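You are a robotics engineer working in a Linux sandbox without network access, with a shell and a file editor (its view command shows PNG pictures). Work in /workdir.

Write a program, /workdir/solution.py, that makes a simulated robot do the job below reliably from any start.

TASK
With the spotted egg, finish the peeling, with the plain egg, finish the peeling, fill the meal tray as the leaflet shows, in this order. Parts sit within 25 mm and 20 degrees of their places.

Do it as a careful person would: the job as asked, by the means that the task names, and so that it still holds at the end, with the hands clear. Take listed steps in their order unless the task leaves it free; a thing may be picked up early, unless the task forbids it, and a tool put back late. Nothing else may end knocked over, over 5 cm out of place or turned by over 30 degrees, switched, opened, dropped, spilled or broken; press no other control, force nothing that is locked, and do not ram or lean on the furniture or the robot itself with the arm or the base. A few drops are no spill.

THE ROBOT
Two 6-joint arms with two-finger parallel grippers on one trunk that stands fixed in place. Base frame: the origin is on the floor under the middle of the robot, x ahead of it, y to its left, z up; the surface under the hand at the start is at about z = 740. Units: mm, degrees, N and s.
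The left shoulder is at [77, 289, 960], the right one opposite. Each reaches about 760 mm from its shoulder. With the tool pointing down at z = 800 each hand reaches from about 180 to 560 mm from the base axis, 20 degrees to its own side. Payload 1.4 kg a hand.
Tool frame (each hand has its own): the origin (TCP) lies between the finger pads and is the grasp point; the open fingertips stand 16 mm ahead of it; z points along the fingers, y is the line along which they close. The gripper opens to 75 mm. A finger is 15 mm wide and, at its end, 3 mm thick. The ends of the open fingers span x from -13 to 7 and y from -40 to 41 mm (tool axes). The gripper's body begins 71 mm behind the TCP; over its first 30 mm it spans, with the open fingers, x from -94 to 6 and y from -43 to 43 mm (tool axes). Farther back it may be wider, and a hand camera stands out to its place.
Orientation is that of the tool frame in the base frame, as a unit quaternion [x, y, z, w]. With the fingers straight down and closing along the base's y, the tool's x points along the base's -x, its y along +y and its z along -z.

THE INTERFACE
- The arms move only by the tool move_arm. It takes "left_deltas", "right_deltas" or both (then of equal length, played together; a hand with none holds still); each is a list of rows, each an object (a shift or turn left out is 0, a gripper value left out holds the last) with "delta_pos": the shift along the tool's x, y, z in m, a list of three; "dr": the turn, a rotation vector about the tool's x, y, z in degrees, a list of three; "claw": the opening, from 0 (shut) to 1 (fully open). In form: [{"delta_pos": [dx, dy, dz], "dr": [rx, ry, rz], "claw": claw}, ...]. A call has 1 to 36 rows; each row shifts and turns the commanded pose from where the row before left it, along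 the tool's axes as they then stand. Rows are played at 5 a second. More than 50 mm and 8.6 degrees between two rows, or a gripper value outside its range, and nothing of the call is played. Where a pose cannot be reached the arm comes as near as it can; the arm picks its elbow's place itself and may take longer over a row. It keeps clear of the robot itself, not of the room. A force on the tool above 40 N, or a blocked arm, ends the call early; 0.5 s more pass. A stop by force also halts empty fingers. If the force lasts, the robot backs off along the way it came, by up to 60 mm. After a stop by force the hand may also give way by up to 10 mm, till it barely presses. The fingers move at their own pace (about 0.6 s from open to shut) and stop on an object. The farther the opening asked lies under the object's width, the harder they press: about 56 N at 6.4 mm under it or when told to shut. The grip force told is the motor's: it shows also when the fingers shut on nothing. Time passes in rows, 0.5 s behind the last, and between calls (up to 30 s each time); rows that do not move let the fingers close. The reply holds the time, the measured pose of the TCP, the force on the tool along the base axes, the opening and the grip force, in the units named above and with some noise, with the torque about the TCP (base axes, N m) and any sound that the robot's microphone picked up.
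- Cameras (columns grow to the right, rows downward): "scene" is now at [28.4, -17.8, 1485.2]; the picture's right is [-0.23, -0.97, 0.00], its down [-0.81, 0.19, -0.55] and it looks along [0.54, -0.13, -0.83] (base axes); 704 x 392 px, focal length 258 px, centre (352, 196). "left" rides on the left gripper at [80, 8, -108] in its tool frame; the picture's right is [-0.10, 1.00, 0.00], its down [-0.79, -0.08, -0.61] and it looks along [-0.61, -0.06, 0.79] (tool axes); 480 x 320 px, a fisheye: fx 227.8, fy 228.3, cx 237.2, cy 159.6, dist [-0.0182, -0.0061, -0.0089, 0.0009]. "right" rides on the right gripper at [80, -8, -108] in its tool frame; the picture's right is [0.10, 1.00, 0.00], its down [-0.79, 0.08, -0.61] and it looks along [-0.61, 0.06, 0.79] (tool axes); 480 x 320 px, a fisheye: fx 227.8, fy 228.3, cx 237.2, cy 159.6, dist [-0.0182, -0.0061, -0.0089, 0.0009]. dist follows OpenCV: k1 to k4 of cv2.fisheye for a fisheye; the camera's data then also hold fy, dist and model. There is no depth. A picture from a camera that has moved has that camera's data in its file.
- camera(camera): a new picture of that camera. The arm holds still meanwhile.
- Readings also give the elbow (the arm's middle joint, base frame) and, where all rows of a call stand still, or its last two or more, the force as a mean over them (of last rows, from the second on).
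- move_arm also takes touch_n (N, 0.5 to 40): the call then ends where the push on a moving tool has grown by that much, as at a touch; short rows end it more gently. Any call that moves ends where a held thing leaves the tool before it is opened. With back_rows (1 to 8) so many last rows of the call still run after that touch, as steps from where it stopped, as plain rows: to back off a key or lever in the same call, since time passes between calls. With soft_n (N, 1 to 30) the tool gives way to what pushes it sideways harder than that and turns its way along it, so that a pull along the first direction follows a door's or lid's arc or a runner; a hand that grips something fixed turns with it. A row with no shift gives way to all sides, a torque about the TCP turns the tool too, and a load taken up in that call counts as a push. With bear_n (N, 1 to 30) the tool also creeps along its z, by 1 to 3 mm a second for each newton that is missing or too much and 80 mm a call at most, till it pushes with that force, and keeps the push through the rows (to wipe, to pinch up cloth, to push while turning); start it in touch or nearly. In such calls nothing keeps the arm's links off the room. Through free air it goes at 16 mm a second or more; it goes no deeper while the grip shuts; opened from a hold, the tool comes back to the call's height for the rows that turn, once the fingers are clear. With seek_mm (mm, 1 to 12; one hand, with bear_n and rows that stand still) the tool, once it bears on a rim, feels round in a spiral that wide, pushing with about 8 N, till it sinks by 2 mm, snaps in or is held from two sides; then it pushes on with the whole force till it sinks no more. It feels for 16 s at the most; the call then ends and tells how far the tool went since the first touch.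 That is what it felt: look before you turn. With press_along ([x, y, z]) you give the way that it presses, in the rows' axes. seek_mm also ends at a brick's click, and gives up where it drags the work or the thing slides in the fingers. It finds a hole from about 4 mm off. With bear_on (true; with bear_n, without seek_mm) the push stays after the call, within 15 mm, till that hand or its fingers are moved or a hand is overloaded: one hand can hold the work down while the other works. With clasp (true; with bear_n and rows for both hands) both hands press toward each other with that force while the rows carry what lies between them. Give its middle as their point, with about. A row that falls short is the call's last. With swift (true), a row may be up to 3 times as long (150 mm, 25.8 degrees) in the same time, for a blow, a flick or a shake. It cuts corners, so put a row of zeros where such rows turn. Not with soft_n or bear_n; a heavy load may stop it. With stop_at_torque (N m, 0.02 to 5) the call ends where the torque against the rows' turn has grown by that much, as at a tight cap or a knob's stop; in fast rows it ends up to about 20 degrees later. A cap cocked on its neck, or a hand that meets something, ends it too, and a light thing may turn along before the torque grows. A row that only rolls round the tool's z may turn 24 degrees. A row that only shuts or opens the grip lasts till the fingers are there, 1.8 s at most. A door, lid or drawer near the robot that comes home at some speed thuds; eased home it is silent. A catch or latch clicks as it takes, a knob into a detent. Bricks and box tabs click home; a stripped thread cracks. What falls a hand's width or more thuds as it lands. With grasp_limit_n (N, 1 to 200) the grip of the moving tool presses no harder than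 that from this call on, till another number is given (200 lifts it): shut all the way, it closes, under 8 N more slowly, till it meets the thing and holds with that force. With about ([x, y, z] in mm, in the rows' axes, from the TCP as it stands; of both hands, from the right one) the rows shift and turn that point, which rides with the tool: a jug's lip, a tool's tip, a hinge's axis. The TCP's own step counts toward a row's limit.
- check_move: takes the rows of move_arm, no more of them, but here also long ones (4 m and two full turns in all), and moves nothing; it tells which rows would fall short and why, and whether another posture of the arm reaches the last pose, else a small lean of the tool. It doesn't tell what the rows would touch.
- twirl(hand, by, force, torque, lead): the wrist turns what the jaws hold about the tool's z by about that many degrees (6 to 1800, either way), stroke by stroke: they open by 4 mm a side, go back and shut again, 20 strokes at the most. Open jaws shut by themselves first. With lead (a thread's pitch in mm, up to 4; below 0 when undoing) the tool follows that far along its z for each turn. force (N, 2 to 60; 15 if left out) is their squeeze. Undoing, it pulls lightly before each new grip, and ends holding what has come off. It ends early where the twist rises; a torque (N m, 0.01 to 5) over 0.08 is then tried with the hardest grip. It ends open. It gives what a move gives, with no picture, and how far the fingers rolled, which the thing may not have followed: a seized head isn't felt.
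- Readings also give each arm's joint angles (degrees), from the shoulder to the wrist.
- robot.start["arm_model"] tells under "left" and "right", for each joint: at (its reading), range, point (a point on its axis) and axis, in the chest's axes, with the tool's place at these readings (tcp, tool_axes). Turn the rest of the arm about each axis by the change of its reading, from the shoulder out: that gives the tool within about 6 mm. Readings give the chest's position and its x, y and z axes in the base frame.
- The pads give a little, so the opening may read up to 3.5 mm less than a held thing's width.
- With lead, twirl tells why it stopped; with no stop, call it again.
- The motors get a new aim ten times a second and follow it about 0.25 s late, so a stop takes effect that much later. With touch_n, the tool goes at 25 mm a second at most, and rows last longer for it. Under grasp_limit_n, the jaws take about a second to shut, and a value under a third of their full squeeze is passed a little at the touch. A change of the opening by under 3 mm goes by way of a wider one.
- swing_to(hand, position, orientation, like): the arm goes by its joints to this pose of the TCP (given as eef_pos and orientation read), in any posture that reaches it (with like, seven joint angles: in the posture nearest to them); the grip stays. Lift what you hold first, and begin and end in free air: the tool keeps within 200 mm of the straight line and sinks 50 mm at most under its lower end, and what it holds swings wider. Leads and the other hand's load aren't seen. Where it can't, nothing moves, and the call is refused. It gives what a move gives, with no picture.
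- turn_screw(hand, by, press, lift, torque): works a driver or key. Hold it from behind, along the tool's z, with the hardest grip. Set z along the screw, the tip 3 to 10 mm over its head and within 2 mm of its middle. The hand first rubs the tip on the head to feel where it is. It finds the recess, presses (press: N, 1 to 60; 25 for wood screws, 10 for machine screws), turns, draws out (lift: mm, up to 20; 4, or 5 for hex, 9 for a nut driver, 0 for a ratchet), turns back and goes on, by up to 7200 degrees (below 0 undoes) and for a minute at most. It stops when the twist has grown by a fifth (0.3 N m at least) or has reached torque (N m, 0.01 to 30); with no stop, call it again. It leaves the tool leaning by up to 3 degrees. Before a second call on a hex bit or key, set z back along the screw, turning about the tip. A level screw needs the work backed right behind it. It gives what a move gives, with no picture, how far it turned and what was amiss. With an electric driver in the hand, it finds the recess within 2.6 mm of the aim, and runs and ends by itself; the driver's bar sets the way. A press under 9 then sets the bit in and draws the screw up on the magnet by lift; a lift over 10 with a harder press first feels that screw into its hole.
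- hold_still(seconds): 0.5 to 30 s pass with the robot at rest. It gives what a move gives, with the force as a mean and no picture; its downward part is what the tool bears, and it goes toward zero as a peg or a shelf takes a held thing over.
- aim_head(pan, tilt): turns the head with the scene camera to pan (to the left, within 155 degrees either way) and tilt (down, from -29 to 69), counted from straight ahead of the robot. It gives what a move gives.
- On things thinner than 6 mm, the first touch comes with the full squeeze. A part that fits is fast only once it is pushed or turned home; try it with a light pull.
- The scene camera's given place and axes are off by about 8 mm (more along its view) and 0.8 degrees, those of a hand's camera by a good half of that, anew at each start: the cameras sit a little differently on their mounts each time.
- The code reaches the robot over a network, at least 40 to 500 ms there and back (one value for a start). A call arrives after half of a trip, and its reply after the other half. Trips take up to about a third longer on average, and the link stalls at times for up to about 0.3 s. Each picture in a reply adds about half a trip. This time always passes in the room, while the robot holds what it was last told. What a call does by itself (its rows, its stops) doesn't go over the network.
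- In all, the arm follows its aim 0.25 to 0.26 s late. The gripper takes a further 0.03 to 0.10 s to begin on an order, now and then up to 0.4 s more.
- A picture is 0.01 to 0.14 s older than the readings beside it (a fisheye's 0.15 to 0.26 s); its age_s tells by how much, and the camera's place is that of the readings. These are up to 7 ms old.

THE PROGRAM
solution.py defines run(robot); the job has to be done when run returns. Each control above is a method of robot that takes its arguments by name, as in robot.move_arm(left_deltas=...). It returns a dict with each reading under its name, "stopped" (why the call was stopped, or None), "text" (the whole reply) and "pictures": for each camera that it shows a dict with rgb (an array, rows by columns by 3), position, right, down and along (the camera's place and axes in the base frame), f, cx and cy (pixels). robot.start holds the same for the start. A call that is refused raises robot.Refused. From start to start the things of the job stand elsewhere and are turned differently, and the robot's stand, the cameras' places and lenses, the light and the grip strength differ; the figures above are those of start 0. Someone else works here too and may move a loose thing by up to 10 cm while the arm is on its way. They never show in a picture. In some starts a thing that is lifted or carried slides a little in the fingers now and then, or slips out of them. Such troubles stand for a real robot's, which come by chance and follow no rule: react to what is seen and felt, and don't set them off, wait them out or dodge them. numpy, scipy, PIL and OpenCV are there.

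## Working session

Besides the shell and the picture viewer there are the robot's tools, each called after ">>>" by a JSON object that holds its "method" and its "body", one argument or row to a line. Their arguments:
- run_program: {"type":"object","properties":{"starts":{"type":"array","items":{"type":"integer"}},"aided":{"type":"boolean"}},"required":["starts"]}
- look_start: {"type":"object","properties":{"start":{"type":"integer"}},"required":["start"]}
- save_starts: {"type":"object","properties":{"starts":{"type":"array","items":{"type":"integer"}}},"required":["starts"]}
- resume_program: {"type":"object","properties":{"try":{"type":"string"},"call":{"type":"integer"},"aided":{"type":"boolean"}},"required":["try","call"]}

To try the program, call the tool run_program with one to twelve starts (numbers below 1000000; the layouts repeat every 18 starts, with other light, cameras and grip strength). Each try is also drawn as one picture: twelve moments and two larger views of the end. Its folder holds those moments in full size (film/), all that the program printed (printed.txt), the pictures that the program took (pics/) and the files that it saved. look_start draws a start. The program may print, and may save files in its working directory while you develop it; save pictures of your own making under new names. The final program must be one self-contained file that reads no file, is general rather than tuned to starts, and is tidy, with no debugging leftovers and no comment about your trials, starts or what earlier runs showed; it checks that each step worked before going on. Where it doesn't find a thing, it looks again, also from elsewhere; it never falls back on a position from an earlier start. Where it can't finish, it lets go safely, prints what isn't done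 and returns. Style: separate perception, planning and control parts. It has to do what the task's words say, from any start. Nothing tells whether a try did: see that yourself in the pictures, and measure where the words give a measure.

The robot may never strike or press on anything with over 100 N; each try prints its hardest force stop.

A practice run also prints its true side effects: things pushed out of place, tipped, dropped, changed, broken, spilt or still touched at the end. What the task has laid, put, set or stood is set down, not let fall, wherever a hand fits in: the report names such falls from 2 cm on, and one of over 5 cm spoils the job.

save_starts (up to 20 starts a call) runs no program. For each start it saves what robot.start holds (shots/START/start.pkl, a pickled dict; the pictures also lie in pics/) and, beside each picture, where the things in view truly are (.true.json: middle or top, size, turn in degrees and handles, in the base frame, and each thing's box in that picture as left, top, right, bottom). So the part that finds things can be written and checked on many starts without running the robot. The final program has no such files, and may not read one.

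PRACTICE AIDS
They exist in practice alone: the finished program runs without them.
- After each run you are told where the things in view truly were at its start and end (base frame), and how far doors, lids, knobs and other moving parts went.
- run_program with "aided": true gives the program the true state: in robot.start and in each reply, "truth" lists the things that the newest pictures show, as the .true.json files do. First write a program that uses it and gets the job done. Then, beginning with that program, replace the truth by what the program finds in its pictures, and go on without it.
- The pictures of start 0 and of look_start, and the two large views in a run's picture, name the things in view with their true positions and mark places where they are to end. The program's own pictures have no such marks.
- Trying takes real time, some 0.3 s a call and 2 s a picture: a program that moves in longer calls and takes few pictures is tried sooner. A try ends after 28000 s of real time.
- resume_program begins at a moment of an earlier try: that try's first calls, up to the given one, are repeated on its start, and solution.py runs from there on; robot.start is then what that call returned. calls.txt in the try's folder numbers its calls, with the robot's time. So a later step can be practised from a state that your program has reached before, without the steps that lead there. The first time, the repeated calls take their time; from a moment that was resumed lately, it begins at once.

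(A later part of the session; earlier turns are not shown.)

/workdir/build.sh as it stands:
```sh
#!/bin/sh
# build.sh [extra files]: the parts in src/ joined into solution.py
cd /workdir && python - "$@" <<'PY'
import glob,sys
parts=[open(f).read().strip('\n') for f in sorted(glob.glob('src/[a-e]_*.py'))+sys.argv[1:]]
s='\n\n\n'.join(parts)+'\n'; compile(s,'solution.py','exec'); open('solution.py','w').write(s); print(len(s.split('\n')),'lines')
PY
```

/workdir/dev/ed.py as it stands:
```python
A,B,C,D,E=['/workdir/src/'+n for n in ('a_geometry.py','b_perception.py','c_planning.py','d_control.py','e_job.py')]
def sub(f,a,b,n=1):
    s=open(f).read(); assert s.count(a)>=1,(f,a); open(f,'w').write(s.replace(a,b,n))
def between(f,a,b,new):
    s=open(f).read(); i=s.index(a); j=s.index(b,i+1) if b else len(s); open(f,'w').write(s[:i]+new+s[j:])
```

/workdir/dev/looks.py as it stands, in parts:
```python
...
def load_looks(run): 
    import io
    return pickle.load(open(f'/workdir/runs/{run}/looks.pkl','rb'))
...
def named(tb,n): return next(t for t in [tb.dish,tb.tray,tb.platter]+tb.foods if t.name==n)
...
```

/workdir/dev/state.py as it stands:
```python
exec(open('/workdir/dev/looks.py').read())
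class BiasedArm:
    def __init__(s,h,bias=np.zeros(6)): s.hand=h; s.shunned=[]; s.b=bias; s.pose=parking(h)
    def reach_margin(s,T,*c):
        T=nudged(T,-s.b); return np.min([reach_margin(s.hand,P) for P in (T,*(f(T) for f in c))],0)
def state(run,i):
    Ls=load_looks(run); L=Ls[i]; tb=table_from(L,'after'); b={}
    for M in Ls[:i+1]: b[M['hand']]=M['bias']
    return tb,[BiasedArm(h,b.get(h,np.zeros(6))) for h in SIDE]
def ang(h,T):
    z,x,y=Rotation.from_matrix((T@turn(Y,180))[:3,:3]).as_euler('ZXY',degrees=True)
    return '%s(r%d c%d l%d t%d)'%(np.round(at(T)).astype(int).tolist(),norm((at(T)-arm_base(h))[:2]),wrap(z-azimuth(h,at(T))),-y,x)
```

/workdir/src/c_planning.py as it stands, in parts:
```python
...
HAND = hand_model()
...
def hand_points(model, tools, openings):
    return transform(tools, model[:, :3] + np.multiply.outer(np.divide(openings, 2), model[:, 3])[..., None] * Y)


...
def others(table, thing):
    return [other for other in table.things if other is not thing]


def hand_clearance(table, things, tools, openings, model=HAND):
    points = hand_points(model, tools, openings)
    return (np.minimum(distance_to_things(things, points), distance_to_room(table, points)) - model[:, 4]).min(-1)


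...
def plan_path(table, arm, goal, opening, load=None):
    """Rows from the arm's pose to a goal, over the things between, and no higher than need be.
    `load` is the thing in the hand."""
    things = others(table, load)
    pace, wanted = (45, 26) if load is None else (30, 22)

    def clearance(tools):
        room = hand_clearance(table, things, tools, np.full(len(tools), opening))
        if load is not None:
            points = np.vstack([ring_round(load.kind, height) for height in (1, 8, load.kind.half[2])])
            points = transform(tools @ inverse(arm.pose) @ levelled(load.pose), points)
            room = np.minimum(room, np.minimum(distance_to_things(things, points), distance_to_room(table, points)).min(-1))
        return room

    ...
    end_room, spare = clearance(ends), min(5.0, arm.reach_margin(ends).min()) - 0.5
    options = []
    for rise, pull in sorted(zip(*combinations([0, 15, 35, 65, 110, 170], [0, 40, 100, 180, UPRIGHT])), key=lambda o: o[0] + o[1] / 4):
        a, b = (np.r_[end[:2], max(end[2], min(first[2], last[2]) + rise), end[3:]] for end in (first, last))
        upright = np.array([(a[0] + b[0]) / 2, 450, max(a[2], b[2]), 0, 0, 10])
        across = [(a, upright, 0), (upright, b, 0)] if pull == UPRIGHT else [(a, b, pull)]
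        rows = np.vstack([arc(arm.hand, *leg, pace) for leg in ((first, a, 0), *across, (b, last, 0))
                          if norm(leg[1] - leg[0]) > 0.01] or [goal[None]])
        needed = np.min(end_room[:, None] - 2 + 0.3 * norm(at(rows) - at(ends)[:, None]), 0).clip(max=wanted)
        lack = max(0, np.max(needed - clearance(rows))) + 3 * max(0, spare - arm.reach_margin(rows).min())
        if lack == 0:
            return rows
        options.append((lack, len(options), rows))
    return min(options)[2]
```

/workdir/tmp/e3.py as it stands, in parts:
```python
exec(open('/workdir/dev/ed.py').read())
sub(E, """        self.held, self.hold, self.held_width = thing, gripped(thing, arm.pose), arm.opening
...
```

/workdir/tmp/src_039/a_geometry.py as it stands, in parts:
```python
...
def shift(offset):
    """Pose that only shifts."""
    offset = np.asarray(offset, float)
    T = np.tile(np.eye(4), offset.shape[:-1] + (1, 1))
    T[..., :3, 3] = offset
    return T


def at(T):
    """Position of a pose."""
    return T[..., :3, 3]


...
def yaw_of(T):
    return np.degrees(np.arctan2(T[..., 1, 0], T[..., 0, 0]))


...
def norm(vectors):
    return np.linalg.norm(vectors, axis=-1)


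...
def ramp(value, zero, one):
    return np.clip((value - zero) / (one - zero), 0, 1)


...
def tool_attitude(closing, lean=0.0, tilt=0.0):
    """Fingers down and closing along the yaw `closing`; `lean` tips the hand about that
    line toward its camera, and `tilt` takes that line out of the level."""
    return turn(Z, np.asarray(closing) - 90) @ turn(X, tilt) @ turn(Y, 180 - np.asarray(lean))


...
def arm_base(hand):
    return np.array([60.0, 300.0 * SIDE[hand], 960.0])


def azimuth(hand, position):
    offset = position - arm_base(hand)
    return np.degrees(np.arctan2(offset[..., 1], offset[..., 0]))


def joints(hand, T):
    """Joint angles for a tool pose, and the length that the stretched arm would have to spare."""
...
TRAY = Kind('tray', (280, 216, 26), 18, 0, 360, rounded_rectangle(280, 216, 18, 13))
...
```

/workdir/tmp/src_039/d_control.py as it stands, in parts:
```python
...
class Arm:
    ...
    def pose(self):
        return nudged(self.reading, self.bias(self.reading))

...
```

```bash
cd /workdir; grep -nE "^(59|6[0-9]|7[0-1]) " runs/040_start89/moves.txt | cut -c1-200; echo; grep -nE "^(4[7-9]|5[0-6]) " runs/040_start43/moves.txt | cut -c1-200; cat dev/scoopwatch.py; cat dev/side.py | head -30; sed -n '/^def joints/,/^def joint_slopes/p' src/a_geometry.py
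```

```text
46:59 7 r[720, -51, 781](r705 c62 l42 t-41) cmd-read [ 0.5 -4.4 -5.2 -0.   0.1  0.1] trim [ 1.1 -4.2 -3.2 -0.1  0.3 -0.1] open 72.1 F [-0.8, 0.5, 0.4] j [18.4, 83.1, 0.0, 33.5, 13.2, 66.6, -70.8]
47:60 6 r[729, -48, 779](r715 c61 l45 t-43) cmd-read [ -8.6  -7.7 -30.7  -1.4   2.   -0.3] trim [ 1.1 -4.2 -3.2 -0.1  0.3 -0.1] open 72.1 F [-1.4, -0.6, 3.0] j [18.2, 86.8, 0.0, 28.1, 12.5, 65.8, -70.
48:61 2 r[732, -47, 779](r718 c61 l45 t-45) cmd-read [-11.4  -8.3 -33.   -1.7   3.9  -0.5] trim [ 1.1 -4.2 -3.2 -0.1  0.3 -0.1] open 65.8 F [1.0, 0.0, 2.1] j [18.2, 86.4, 0.0, 30.6, 8.8, 65.7, -71.0]
49:62 3 r[733, -49, 774](r718 c61 l45 t-45) cmd-read [-11.8  -6.6 -30.6  -1.5   3.8  -0.3] trim [ 1.1 -4.2 -3.2 -0.1  0.3 -0.1] open 56.2 F [-6.1, -2.6, 6.6] j [18.1, 87.4, 0.0, 29.6, 9.0, 65.9, -71.0
50:63 2 r[734, -48, 774](r719 c61 l45 t-45) cmd-read [-13.1  -6.9 -33.4  -1.3   4.3  -0.4] trim [ 1.1 -4.2 -3.2 -0.1  0.3 -0.1] open 49.8 F [-1.9, -0.8, 4.1] j [18.1, 87.6, 0.0, 29.3, 8.7, 66.2, -71.3
51:64 3 r[735, -50, 770](r719 c61 l45 t-45) cmd-read [-14.3  -5.5 -31.9  -1.4   4.3  -0.2] trim [ 1.1 -4.2 -3.2 -0.1  0.3 -0.1] open 43.7 F [0.8, -1.9, 4.0] j [18.0, 89.1, 0.0, 27.2, 9.3, 66.2, -71.4]
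52:65 2 r[735, -49, 767](r720 c61 l45 t-45) cmd-read [-14.5  -5.9 -29.3  -1.3   4.5  -0.4] trim [ 1.1 -4.2 -3.2 -0.1  0.3 -0.1] open 35.1 F [0.4, 0.8, 2.1] j [18.0, 89.8, 0.0, 26.4, 9.4, 66.1, -71.5]
53:66 2 r[735, -49, 767](r720 c61 l45 t-45) cmd-read [-14.6  -5.9 -29.4  -1.3   4.5  -0.4] trim [ 1.1 -4.2 -3.2 -0.1  0.3 -0.1] open 35.1 F [1.0, -0.3, 1.6] j [18.0, 89.8, 0.0, 26.4, 9.3, 66.1, -71.5]
54:67 11 r[730, -54, 791](r713 c62 l43 t-43) cmd-read [ 6.7  0.1 16.6  0.7 -2.6  0.1] trim [ 1.1 -4.2 -3.2 -0.1  0.3 -0.1] open 35.1 F [1.7, 0.3, -0.8] j [17.8, 85.1, 0.0, 28.2, 15.3, 66.1, -71.4]
55:68 4 r[729, -54, 810](r712 c62 l43 t-43) cmd-read [ 7.3  0.6 17.7  0.8 -2.8 -0. ] trim [ 1.1 -4.2 -3.2 -0.1  0.3 -0.1] open 35.1 F [-3.9, -1.3, -0.7] j [17.8, 82.4, 0.0, 29.2, 17.1, 66.1, -71.4]
56:69 22 r[589, -346, 810](r531 c30 l40 t-25) cmd-read [ 7.8 -3.8 12.8 -0.2 -2.3 -0.4] trim [0. 0. 4. 0. 0. 0.] open 34.6 F [0.5, -0.4, -1.9] j [-2.0, 41.4, 0.0, 101.4, -6.1, 90.3, -38.0]
57:70 1 r[589, -346, 810](r531 c30 l40 t-25) cmd-read [ 7.7 -3.7 12.7 -0.2 -2.3 -0.4] trim [0. 0. 4. 0. 0. 0.] open 34.6 F [0.0, -0.4, -2.3] j [-2.0, 41.4, 0.0, 101.4, -6.1, 90.3, -38.0]

37:47 6 l[676, -24, 780](r696 c-34 l43 t37) cmd-read [-0.8  1.3 -6.3  0.4  0.5  0. ] trim [-0.1  1.3 -3.4  0.2  0.  -0. ] open 71.8 F [-0.8, 0.4, 1.1] j [30.1, 74.8, 0.0, 49.5, -1.1, 88.9, -46.0]
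38:48 6 l[684, -30, 779](r706 c-32 l46 t38) cmd-read [ -9.4   7.1 -32.5   1.9   3.    0.1] trim [-0.1  1.3 -3.4  0.2  0.  -0. ] open 71.7 F [-2.7, 1.7, 3.5] j [30.2, 77.1, 0.0, 47.3, -4.0, 88.8, -46.0
39:49 2 l[685, -30, 777](r706 c-32 l46 t38) cmd-read [ -9.7   7.2 -32.4   2.    3.1   0. ] trim [-0.1  1.3 -3.4  0.2  0.  -0. ] open 63.7 F [-2.5, 0.7, 2.8] j [30.2, 77.4, 0.0, 47.3, -4.5, 88.8, -46.0
40:50 2 l[684, -31, 774](r706 c-32 l47 t38) cmd-read [ -9.3   7.5 -32.2   2.    3.2   0.1] trim [-0.1  1.3 -3.4  0.2  0.  -0. ] open 56.8 F [-4.6, 1.3, 5.9] j [30.2, 77.7, 0.0, 47.3, -4.9, 88.8, -45.9
41:51 2 l[685, -32, 774](r707 c-32 l47 t38) cmd-read [ -9.8   9.3 -34.8   2.1   3.2   0.3] trim [0. 0. 0. 0. 0. 0.] open 49.0 F [-0.2, 0.6, 0.6] j [30.3, 78.2, 0.0, 46.4, -4.5, 88.9, -46.0]
42:52 2 l[685, -32, 774](r707 c-32 l47 t39) cmd-read [-0.1  0.   0.1 -0.1  0.1 -0.1] trim [0. 0. 0. 0. 0. 0.] open 49.0 F [-0.3, 0.7, 0.2] j [30.3, 78.2, 0.0, 46.4, -4.5, 88.9, -46.0]
43:53 3 l[688, -31, 777](r709 c-32 l47 t39) cmd-read [-2.6 -1.2 -2.7  0.   0.6 -0.3] trim [0. 0. 0. 0. 0. 0.] open 58.7 F [-0.1, 0.2, 1.5] j [30.2, 78.2, 0.0, 46.1, -4.8, 89.1, -46.1]
44:54 3 l[686, -29, 782](r706 c-33 l46 t38) cmd-read [ 1.8 -2.5 10.4 -0.7 -0.9 -0.1] trim [0. 0. 0. 0. 0. 0.] open 58.7 F [1.3, -0.1, 0.4] j [30.1, 77.1, 0.0, 46.4, -2.8, 89.2, -46.2]
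45:55 7 l[643, -50, 833](r680 c-30 l45 t38) cmd-read [-0.1 -2.1  8.5 -0.6 -0.4  0.1] trim [0. 0. 0. 0. 0. 0.] open 58.7 F [3.4, -2.8, -0.6] j [34.2, 63.6, 0.0, 61.0, -3.2, 92.6, -44.3]
46:56 2 l[642, -50, 832](r679 c-30 l44 t38) cmd-read [ 1.1 -2.7  9.5 -0.7 -0.8  0. ] trim [0. 0. 0. 0. 0. 0.] open 74.5 F [0.7, 0.4, -0.4] j [34.2, 63.5, 0.0, 61.2, -2.9, 92.6, -44.2]
def _work(self):
    from PIL import Image
    table = self.table; left, right = self.arms
    self.find_all(); self.examine(table.tray); nearer_roll_first(table); roll = table.foods[3]
    self.overlook(roll); self.park(*self.arms)
    aim = at(roll.pose); eye = aim + 190 * roll.pose[:3, 0] * np.sign(roll.pose[1, 0]) + 25 * Z
    x, y, z, a, l, t = combinations(np.arange(600, 720, 15), np.arange(60, 220, 20), [785, 800, 815], np.arange(-120, -30, 10), [25, 35, 45, 55], np.arange(-45, 46, 15))
    T = shift(np.c_[x, y, z]) @ tool_attitude(90 + a, l, t); T = T[reach_margin('left', T) > 12]
    cam = transform(T, CAMERA_IN_TOOL[None])[:, 0]; d = np.einsum('nij,ni->nj', T[:, :3, :3], unit(aim - cam))
    cost = norm((cam - eye) * [1, .3, 1]) + 200 * norm(d - unit(np.array([-.3, 0, .95]))); T = T[np.argsort(cost)[:600]]
    T = T[hand_clearance(table, table.things, T, np.full(len(T), 75.)) > 14][0]
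    _log('observer', _ang('left', T), transform(T, CAMERA_IN_TOOL[None])[0]); self.travel(left, T); self.arms = [right]
    def snap(tag):
        self.robot.hold_still(seconds=0.5)
        p = self.robot.camera(camera='left')['pictures']['left']; n = _S['snap'] = _S.get('snap', 0) + 1
        Image.fromarray(np.asarray(p['rgb'])[..., :3]).save('side%02d_%s.png' % (n, tag)); _pickle.dump((p, right.pose, right.opening, roll.pose), open('side%02d.pkl' % n, 'wb'))
    for name in ('come_down', 'rest_on_floor', 'scoop', 'grip'): _wrap(Arm, name, lambda r, t, *a, name=name: snap(name))
    self.persist(lambda: self.bring_nearer(roll), lambda: distance_out(roll) < 640, 4)
    self.arms = [left, right]
Job.work = _work
exec(open('/workdir/dev/off.py').read())
ims=[]
for run in sys.argv[2:]:
  for f in sorted(glob.glob(f'/workdir/runs/{run}/side*.png')):
    p,tool,op,roll=pickle.load(open(f[:f.rindex('side')+6]+'.pkl','rb')); v=View(p,camera_pose(p))
    if not ims or f.split('/')[-1].startswith('side01'): c=v.project(at(roll)+10*Z); up=unit(v.project(at(roll)+30*Z)-c)
    k=4; M=cv2.getRotationMatrix2D(tuple(map(float,c)),float(np.degrees(np.arctan2(up[0],-up[1]))),k); M[:,2]+=np.array([200,50])-c
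    im=cv2.warpAffine(cv2.imread(f),M,(480,300),flags=cv2.INTER_CUBIC); im=((im/255.)**.6*255).astype(np.uint8)
    cv2.putText(im,run[-2:]+' '+f.split('/')[-1][4:-4]+' %.1f'%op,(3,14),0,.5,(0,255,255),1); ims.append(im)
sheet(ims,int(sys.argv[1]))
def joints(hand, T):
    """Joint angles for a tool pose, and the length that the stretched arm would have to spare."""
    wrist = transform(T, WRIST_IN_TOOL[None])[..., 0, :] - arm_base(hand)
    swing = np.arctan2(wrist[..., 1], wrist[..., 0])
    out = np.stack([np.cos(swing), np.sin(swing), 0 * swing], -1)
    x, z = T[..., :3, 0], T[..., :3, 2]
    pitch = np.arctan2(dot(z, out), -z[..., 2])
    r = dot(wrist, out) - WRIST_LINK * np.sin(pitch) - SHOULDER_OFFSET
    h = wrist[..., 2] + WRIST_LINK * np.cos(pitch)
    d = np.hypot(r, h)

    def corner(a, b, opposite):
        return np.degrees(np.arccos(np.clip((a * a + b * b - opposite ** 2) / (2 * a * b), -1, 1)))

    shoulder = np.degrees(np.arctan2(r, h)) - corner(UPPER_ARM, d, FOREARM)
    elbow = 180 - corner(UPPER_ARM, FOREARM, d) + FOREARM_KINK
    sideways = np.arcsin(np.clip(dot(z, np.cross(Z, out)), -1, 1))
    unrolled = -np.cos(pitch)[..., None] * out - np.sin(pitch)[..., None] * Z
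    roll = np.arctan2(dot(x, np.cross(z, unrolled)), dot(x, unrolled))
    q = np.stack([np.degrees(swing), shoulder, elbow, 180 - np.degrees(pitch) - shoulder - elbow,
                  np.degrees(sideways), np.degrees(roll)], -1)
    return q, UPPER_ARM + FOREARM - d


def joint_slopes(hand, T):
```

View /workdir/runs/040_start89/film.png

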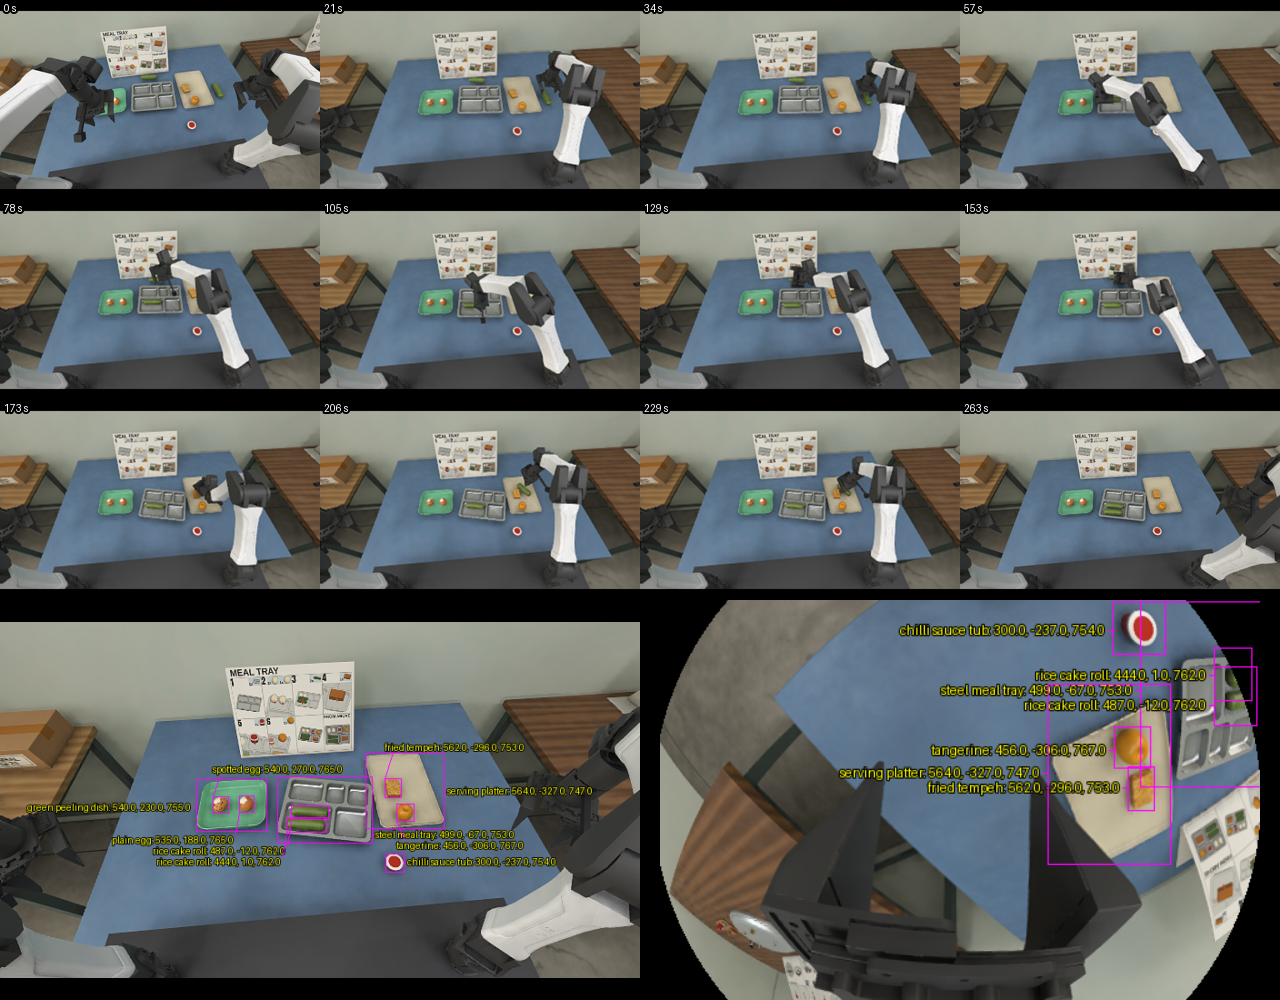

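```bash
cd /workdir; cat > tmp/t10.py <<'E'
exec(open('/workdir/dev/state.py').read())
np.set_printoptions(precision=0,suppress=True,linewidth=200)
tb,arms=state('040_start89',10); Ls=load_looks('040_start89')
arm=arms[1]
def P(p,c,l,t): return shift(p)@tool_attitude(azimuth('right',np.array(p,float))+c+90,l,t)
roll=named(tb,'second roll')
for p,c,l,t in (([720,-51,781],62,42,-41),([735,-49,767],61,45,-45),([729,-54,810],62,43,-43),([589,-346,810],30,40,-25)):
    T=P(p,c,l,t); pts=hand_points(HAND,T[None],np.array([35.]))[0]
    print(p,'cam',pts[-3],pts[-2],'wrist',pts[-1],'clear',hand_clearance(tb,others(tb,roll),T[None],np.array([35.])))
arm.pose=P([729,-54,810],62,43,-43); roll.pose=arm.pose@Ls[11]['hold0']
rows=plan_path(tb,arm,P([597,-350,819],29,43,-27),35,roll)
for T in rows:
    pts=hand_points(HAND,T[None],np.array([35.]))[0]
    print(ang('right',T),'cam',pts[-3],'clear',hand_clearance(tb,others(tb,roll),T[None],np.array([35.])), joints('right',T)[0])
print(tb.tray.pose[:3,3], yaw_of(tb.tray.pose), TRAY.size)
E
python tmp/t10.py; grep -n "WRIST_IN_TOOL\|CAMERA_IN_TOOL\|WRIST_LINK" src/a_geometry.py | head -4
```

```text
[720, -51, 781] cam [ 682. -195.  803.] [ 673. -153.  820.] wrist [ 611. -116.  896.] clear [14.]
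[735, -49, 767] cam [ 697. -194.  782.] [ 686. -153.  800.] wrist [ 618. -119.  872.] clear [-5.]
[729, -54, 810] cam [ 691. -198.  830.] [ 681. -156.  846.] wrist [ 616. -120.  921.] clear [19.]
[589, -346, 810] cam [ 450. -395.  842.] [ 484. -369.  860.] wrist [ 495. -317.  951.] clear [39.]
[728, -56, 810](r710 c61 l43 t-42) cam [ 689. -201.  830.] clear [20.] [ 18.  76.  41.   9.  23. -70.]
[725, -63, 810](r705 c61 l43 t-42) cam [ 683. -207.  830.] clear [23.] [ 17.  74.  45.   7.  23. -69.]
[720, -74, 810](r697 c60 l43 t-42) cam [ 674. -216.  831.] clear [27.] [ 17.  71.  51.   4.  22. -68.]
[713, -88, 811](r686 c59 l42 t-41) cam [ 663. -229.  831.] clear [33.] [ 16.  68.  57.   1.  21. -67.]
[705, -105, 811](r673 c57 l43 t-40) cam [ 648. -243.  832.] clear [39.] [ 15.  64.  64.  -2.  20. -66.]
[695, -123, 812](r659 c55 l43 t-40) cam [ 632. -259.  832.] clear [39.] [ 14.  61.  71.  -5.  19. -64.]
[685, -143, 812](r643 c54 l43 t-39) cam [ 614. -275.  833.] clear [39.] [ 13.  57.  77.  -8.  17. -62.]
[673, -164, 813](r628 c52 l43 t-38) cam [ 595. -291.  834.] clear [38.] [ 12.  54.  83. -10.  16. -60.]
[662, -184, 813](r612 c49 l43 t-37) cam [ 575. -306.  835.] clear [35.] [ 10.  51.  88. -12.  14. -58.]
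[651, -205, 814](r598 c47 l43 t-36) cam [ 557. -320.  836.] clear [34.] [  9.  49.  92. -14.  12. -56.]
[641, -224, 814](r586 c45 l43 t-35) cam [ 539. -333.  837.] clear [36.] [  8.  47.  96. -15.  11. -54.]
[632, -243, 815](r575 c43 l43 t-33) cam [ 524. -345.  838.] clear [37.] [  6.  45.  99. -16.   9. -52.]
[625, -261, 816](r566 c41 l43 t-32) cam [ 510. -355.  838.] clear [37.] [  5.  43. 101. -16.   8. -49.]
[619, -277, 816](r559 c38 l43 t-31) cam [ 498. -364.  839.] clear [37.] [  4.  42. 102. -16.   6. -47.]
[613, -292, 817](r553 c36 l43 t-30) cam [ 488. -372.  840.] clear [34.] [  3.  41. 103. -16.   5. -45.]
[609, -306, 817](r549 c35 l43 t-29) cam [ 479. -379.  841.] clear [36.] [  1.  41. 104. -15.   4. -43.]
[606, -319, 818](r546 c33 l43 t-29) cam [ 472. -385.  842.] clear [39.] [  0.  40. 104. -15.   3. -42.]
[603, -329, 818](r543 c31 l43 t-28) cam [ 467. -389.  842.] clear [39.] [ -1.  40. 105. -14.   2. -40.]
[600, -338, 819](r541 c30 l43 t-27) cam [ 462. -393.  843.] clear [39.] [ -1.  39. 105. -14.   1. -39.]
[599, -345, 819](r540 c29 l43 t-27) cam [ 459. -396.  843.] clear [39.] [ -2.  39. 105. -14.   1. -38.]
[597, -349, 819](r539 c29 l43 t-27) cam [ 457. -398.  843.] clear [39.] [ -2.  39. 105. -13.   0. -37.]
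[597, -350, 819](r539 c29 l43 t-27) cam [ 456. -398.  843.] clear [39.] [ -3.  39. 105. -13.   0. -37.]
[517. -59. 753.] -91.91274479910489 (280, 216, 26)
129:UPPER_ARM, FOREARM, WRIST_LINK, SHOULDER_OFFSET = 264.0, 252.24, 74.0, 20.0
131:WRIST_IN_TOOL = np.array([-44.0, 0.0, -166.3])
132:CAMERA_IN_TOOL = np.array([80.0, 0.0, -108.0])
149:    wrist = transform(T, WRIST_IN_TOOL[None])[..., 0, :] - arm_base(hand)
```

```bash
cd /workdir; python - <<'E'
import cv2, numpy as np
ims=[cv2.imread(f'runs/040_start89/film/{n}') for n in sorted(__import__('os').listdir('runs/040_start89/film'))]
print(ims[0].shape)
h,w=ims[0].shape[:2]
c=[cv2.resize(ims[k][int(h*.15):int(h*.75),int(w*.3):int(w*.8)],None,fx=2,fy=2,interpolation=cv2.INTER_CUBIC) for k in (5,6,7,8)]
cv2.imwrite('tmp/a.png',np.vstack([np.hstack(c[:2]),np.hstack(c[2:])]))
E
```

```text
(400, 640, 3)
```

View /workdir/tmp/a.png

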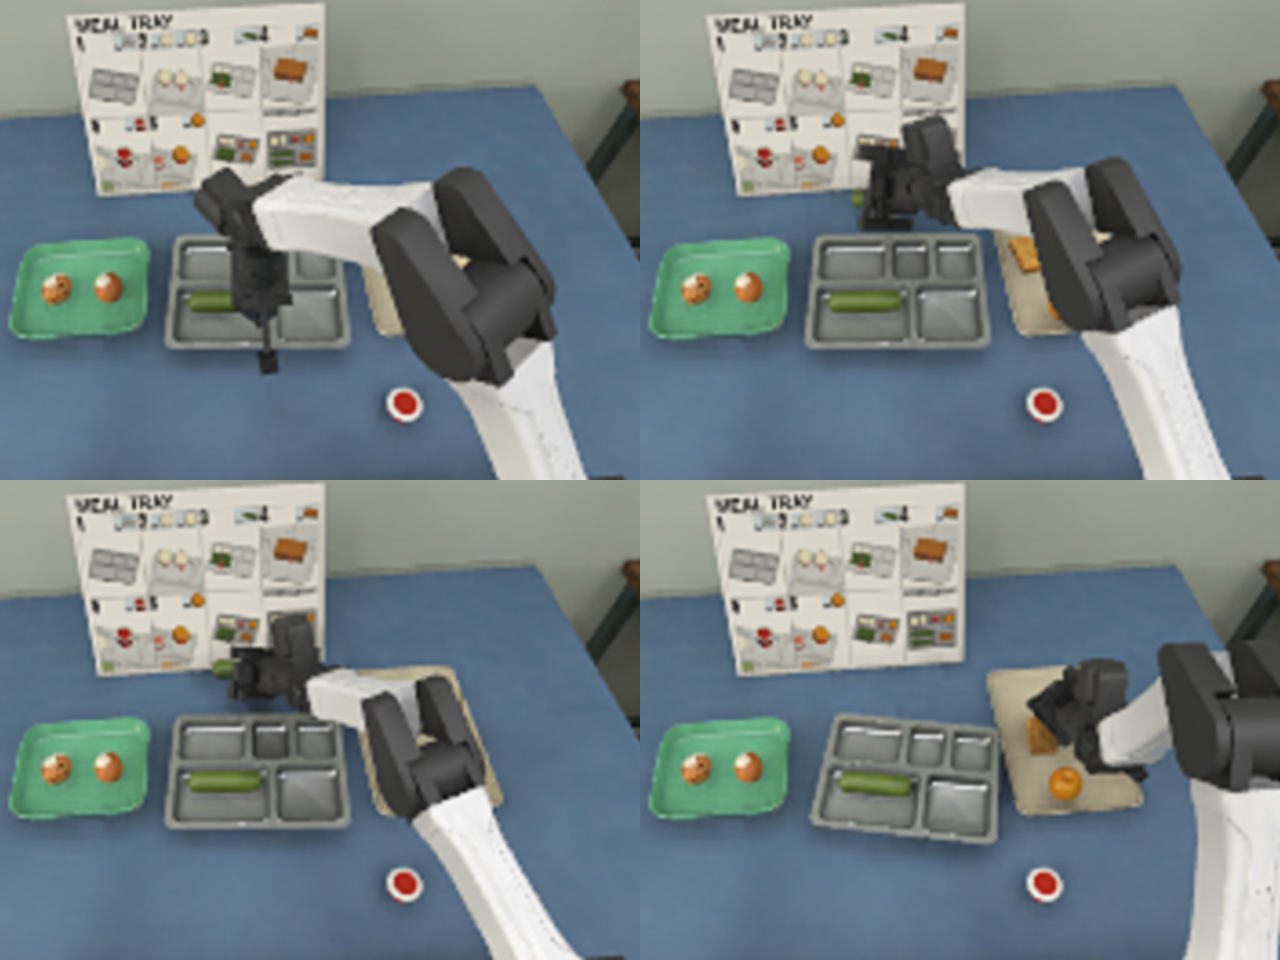

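```bash
cd /workdir; python - <<'E'
exec(open('dev/ed.py').read())
sub(C,"""        needed = np.min(end_room[:, None] - 2 + 0.3 * norm(at(rows) - at(ends)[:, None]), 0).clip(max=wanted)
""","""        sway = 20 * ramp(norm((at(rows) - arm_base(arm.hand))[:, :2]), 460, 660)
        needed = np.min(end_room[:, None] - 2 + 0.3 * norm(at(rows) - at(ends)[:, None]), 0).clip(max=wanted + sway)
""")
sub(C,"""    `load` is the thing in the hand.\"\"\"""","""    `load` is the thing in the hand. The farther out the hand is, the more it sways off its path.\"\"\"""")
E
python tmp/t10.py | cut -c1-70 | tail -n +5; ./build.sh dev/trace.py
```

```text
[729, -54, 825](r712 c62 l43 t-43) cam [ 691. -198.  845.] clear [26.]
[728, -56, 825](r710 c61 l43 t-42) cam [ 689. -201.  845.] clear [27.]
[725, -63, 825](r705 c61 l43 t-42) cam [ 683. -207.  845.] clear [30.]
[720, -74, 825](r697 c60 l43 t-42) cam [ 674. -216.  845.] clear [34.]
[713, -88, 825](r686 c59 l42 t-41) cam [ 663. -229.  845.] clear [39.]
[705, -105, 825](r673 c57 l43 t-40) cam [ 648. -243.  845.] clear [39.
[695, -123, 825](r659 c55 l43 t-40) cam [ 632. -259.  846.] clear [39.
[685, -143, 825](r643 c54 l43 t-39) cam [ 614. -275.  846.] clear [39.
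[673, -164, 825](r628 c52 l43 t-38) cam [ 595. -291.  846.] clear [39.
[662, -184, 825](r612 c49 l43 t-37) cam [ 575. -306.  847.] clear [39.
[651, -205, 825](r598 c47 l43 t-36) cam [ 557. -320.  847.] clear [39.
[641, -224, 825](r586 c45 l43 t-35) cam [ 539. -333.  847.] clear [39.
[632, -243, 825](r575 c43 l43 t-33) cam [ 524. -345.  848.] clear [39.
[625, -261, 825](r566 c41 l43 t-32) cam [ 510. -355.  848.] clear [39.
[619, -277, 825](r559 c38 l43 t-31) cam [ 498. -364.  848.] clear [39.
[613, -292, 825](r553 c36 l43 t-30) cam [ 488. -372.  848.] clear [39.
[609, -306, 825](r549 c35 l43 t-29) cam [ 479. -379.  849.] clear [39.
[606, -319, 825](r546 c33 l43 t-29) cam [ 472. -385.  849.] clear [39.
[603, -329, 825](r543 c31 l43 t-28) cam [ 467. -389.  849.] clear [39.
[600, -338, 825](r541 c30 l43 t-27) cam [ 462. -393.  849.] clear [39.
[599, -345, 825](r540 c29 l43 t-27) cam [ 459. -396.  849.] clear [39.
[597, -349, 825](r539 c29 l43 t-27) cam [ 457. -398.  849.] clear [39.
[597, -350, 825](r539 c29 l43 t-27) cam [ 456. -398.  849.] clear [39.
[597, -350, 819](r539 c29 l43 t-27) cam [ 456. -398.  843.] clear [39.
[517. -59. 753.] -91.91274479910489 (280, 216, 26)
2655 lines
```

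```bash
cd /workdir; python - <<'E'
exec(open('dev/ed.py').read())
sub(C,"""        sway = 20 * ramp(norm((at(rows) - arm_base(arm.hand))[:, :2]), 460, 660)
        needed = np.min(end_room[:, None] - 2 + 0.3 * norm(at(rows) - at(ends)[:, None]), 0).clip(max=wanted + sway)
""","""        sway = 23 + 15 * ramp(norm((at(rows) - arm_base(arm.hand))[:, :2]), 450, 610)
        needed = np.min(end_room[:, None] - 2 + 0.3 * norm(at(rows) - at(ends)[:, None]), 0).clip(max=sway)
""")
sub(C,"""    things = others(table, load)
    pace, wanted = (45, 26) if load is None else (30, 22)
""","""    things, pace = others(table, load), 45 if load is None else 30
""")
E
python tmp/t10.py | cut -c1-70 | tail -n +5 | awk 'NR%4==1'; ./build.sh dev/trace.py
```

```text
[729, -54, 825](r712 c62 l43 t-43) cam [ 691. -198.  845.] clear [26.]
[713, -88, 825](r686 c59 l42 t-41) cam [ 663. -229.  845.] clear [39.]
[673, -164, 825](r628 c52 l43 t-38) cam [ 595. -291.  846.] clear [39.
[632, -243, 825](r575 c43 l43 t-33) cam [ 524. -345.  848.] clear [39.
[609, -306, 825](r549 c35 l43 t-29) cam [ 479. -379.  849.] clear [39.
[599, -345, 825](r540 c29 l43 t-27) cam [ 459. -396.  849.] clear [39.
[517. -59. 753.] -91.91274479910489 (280, 216, 26)
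2654 lines
```

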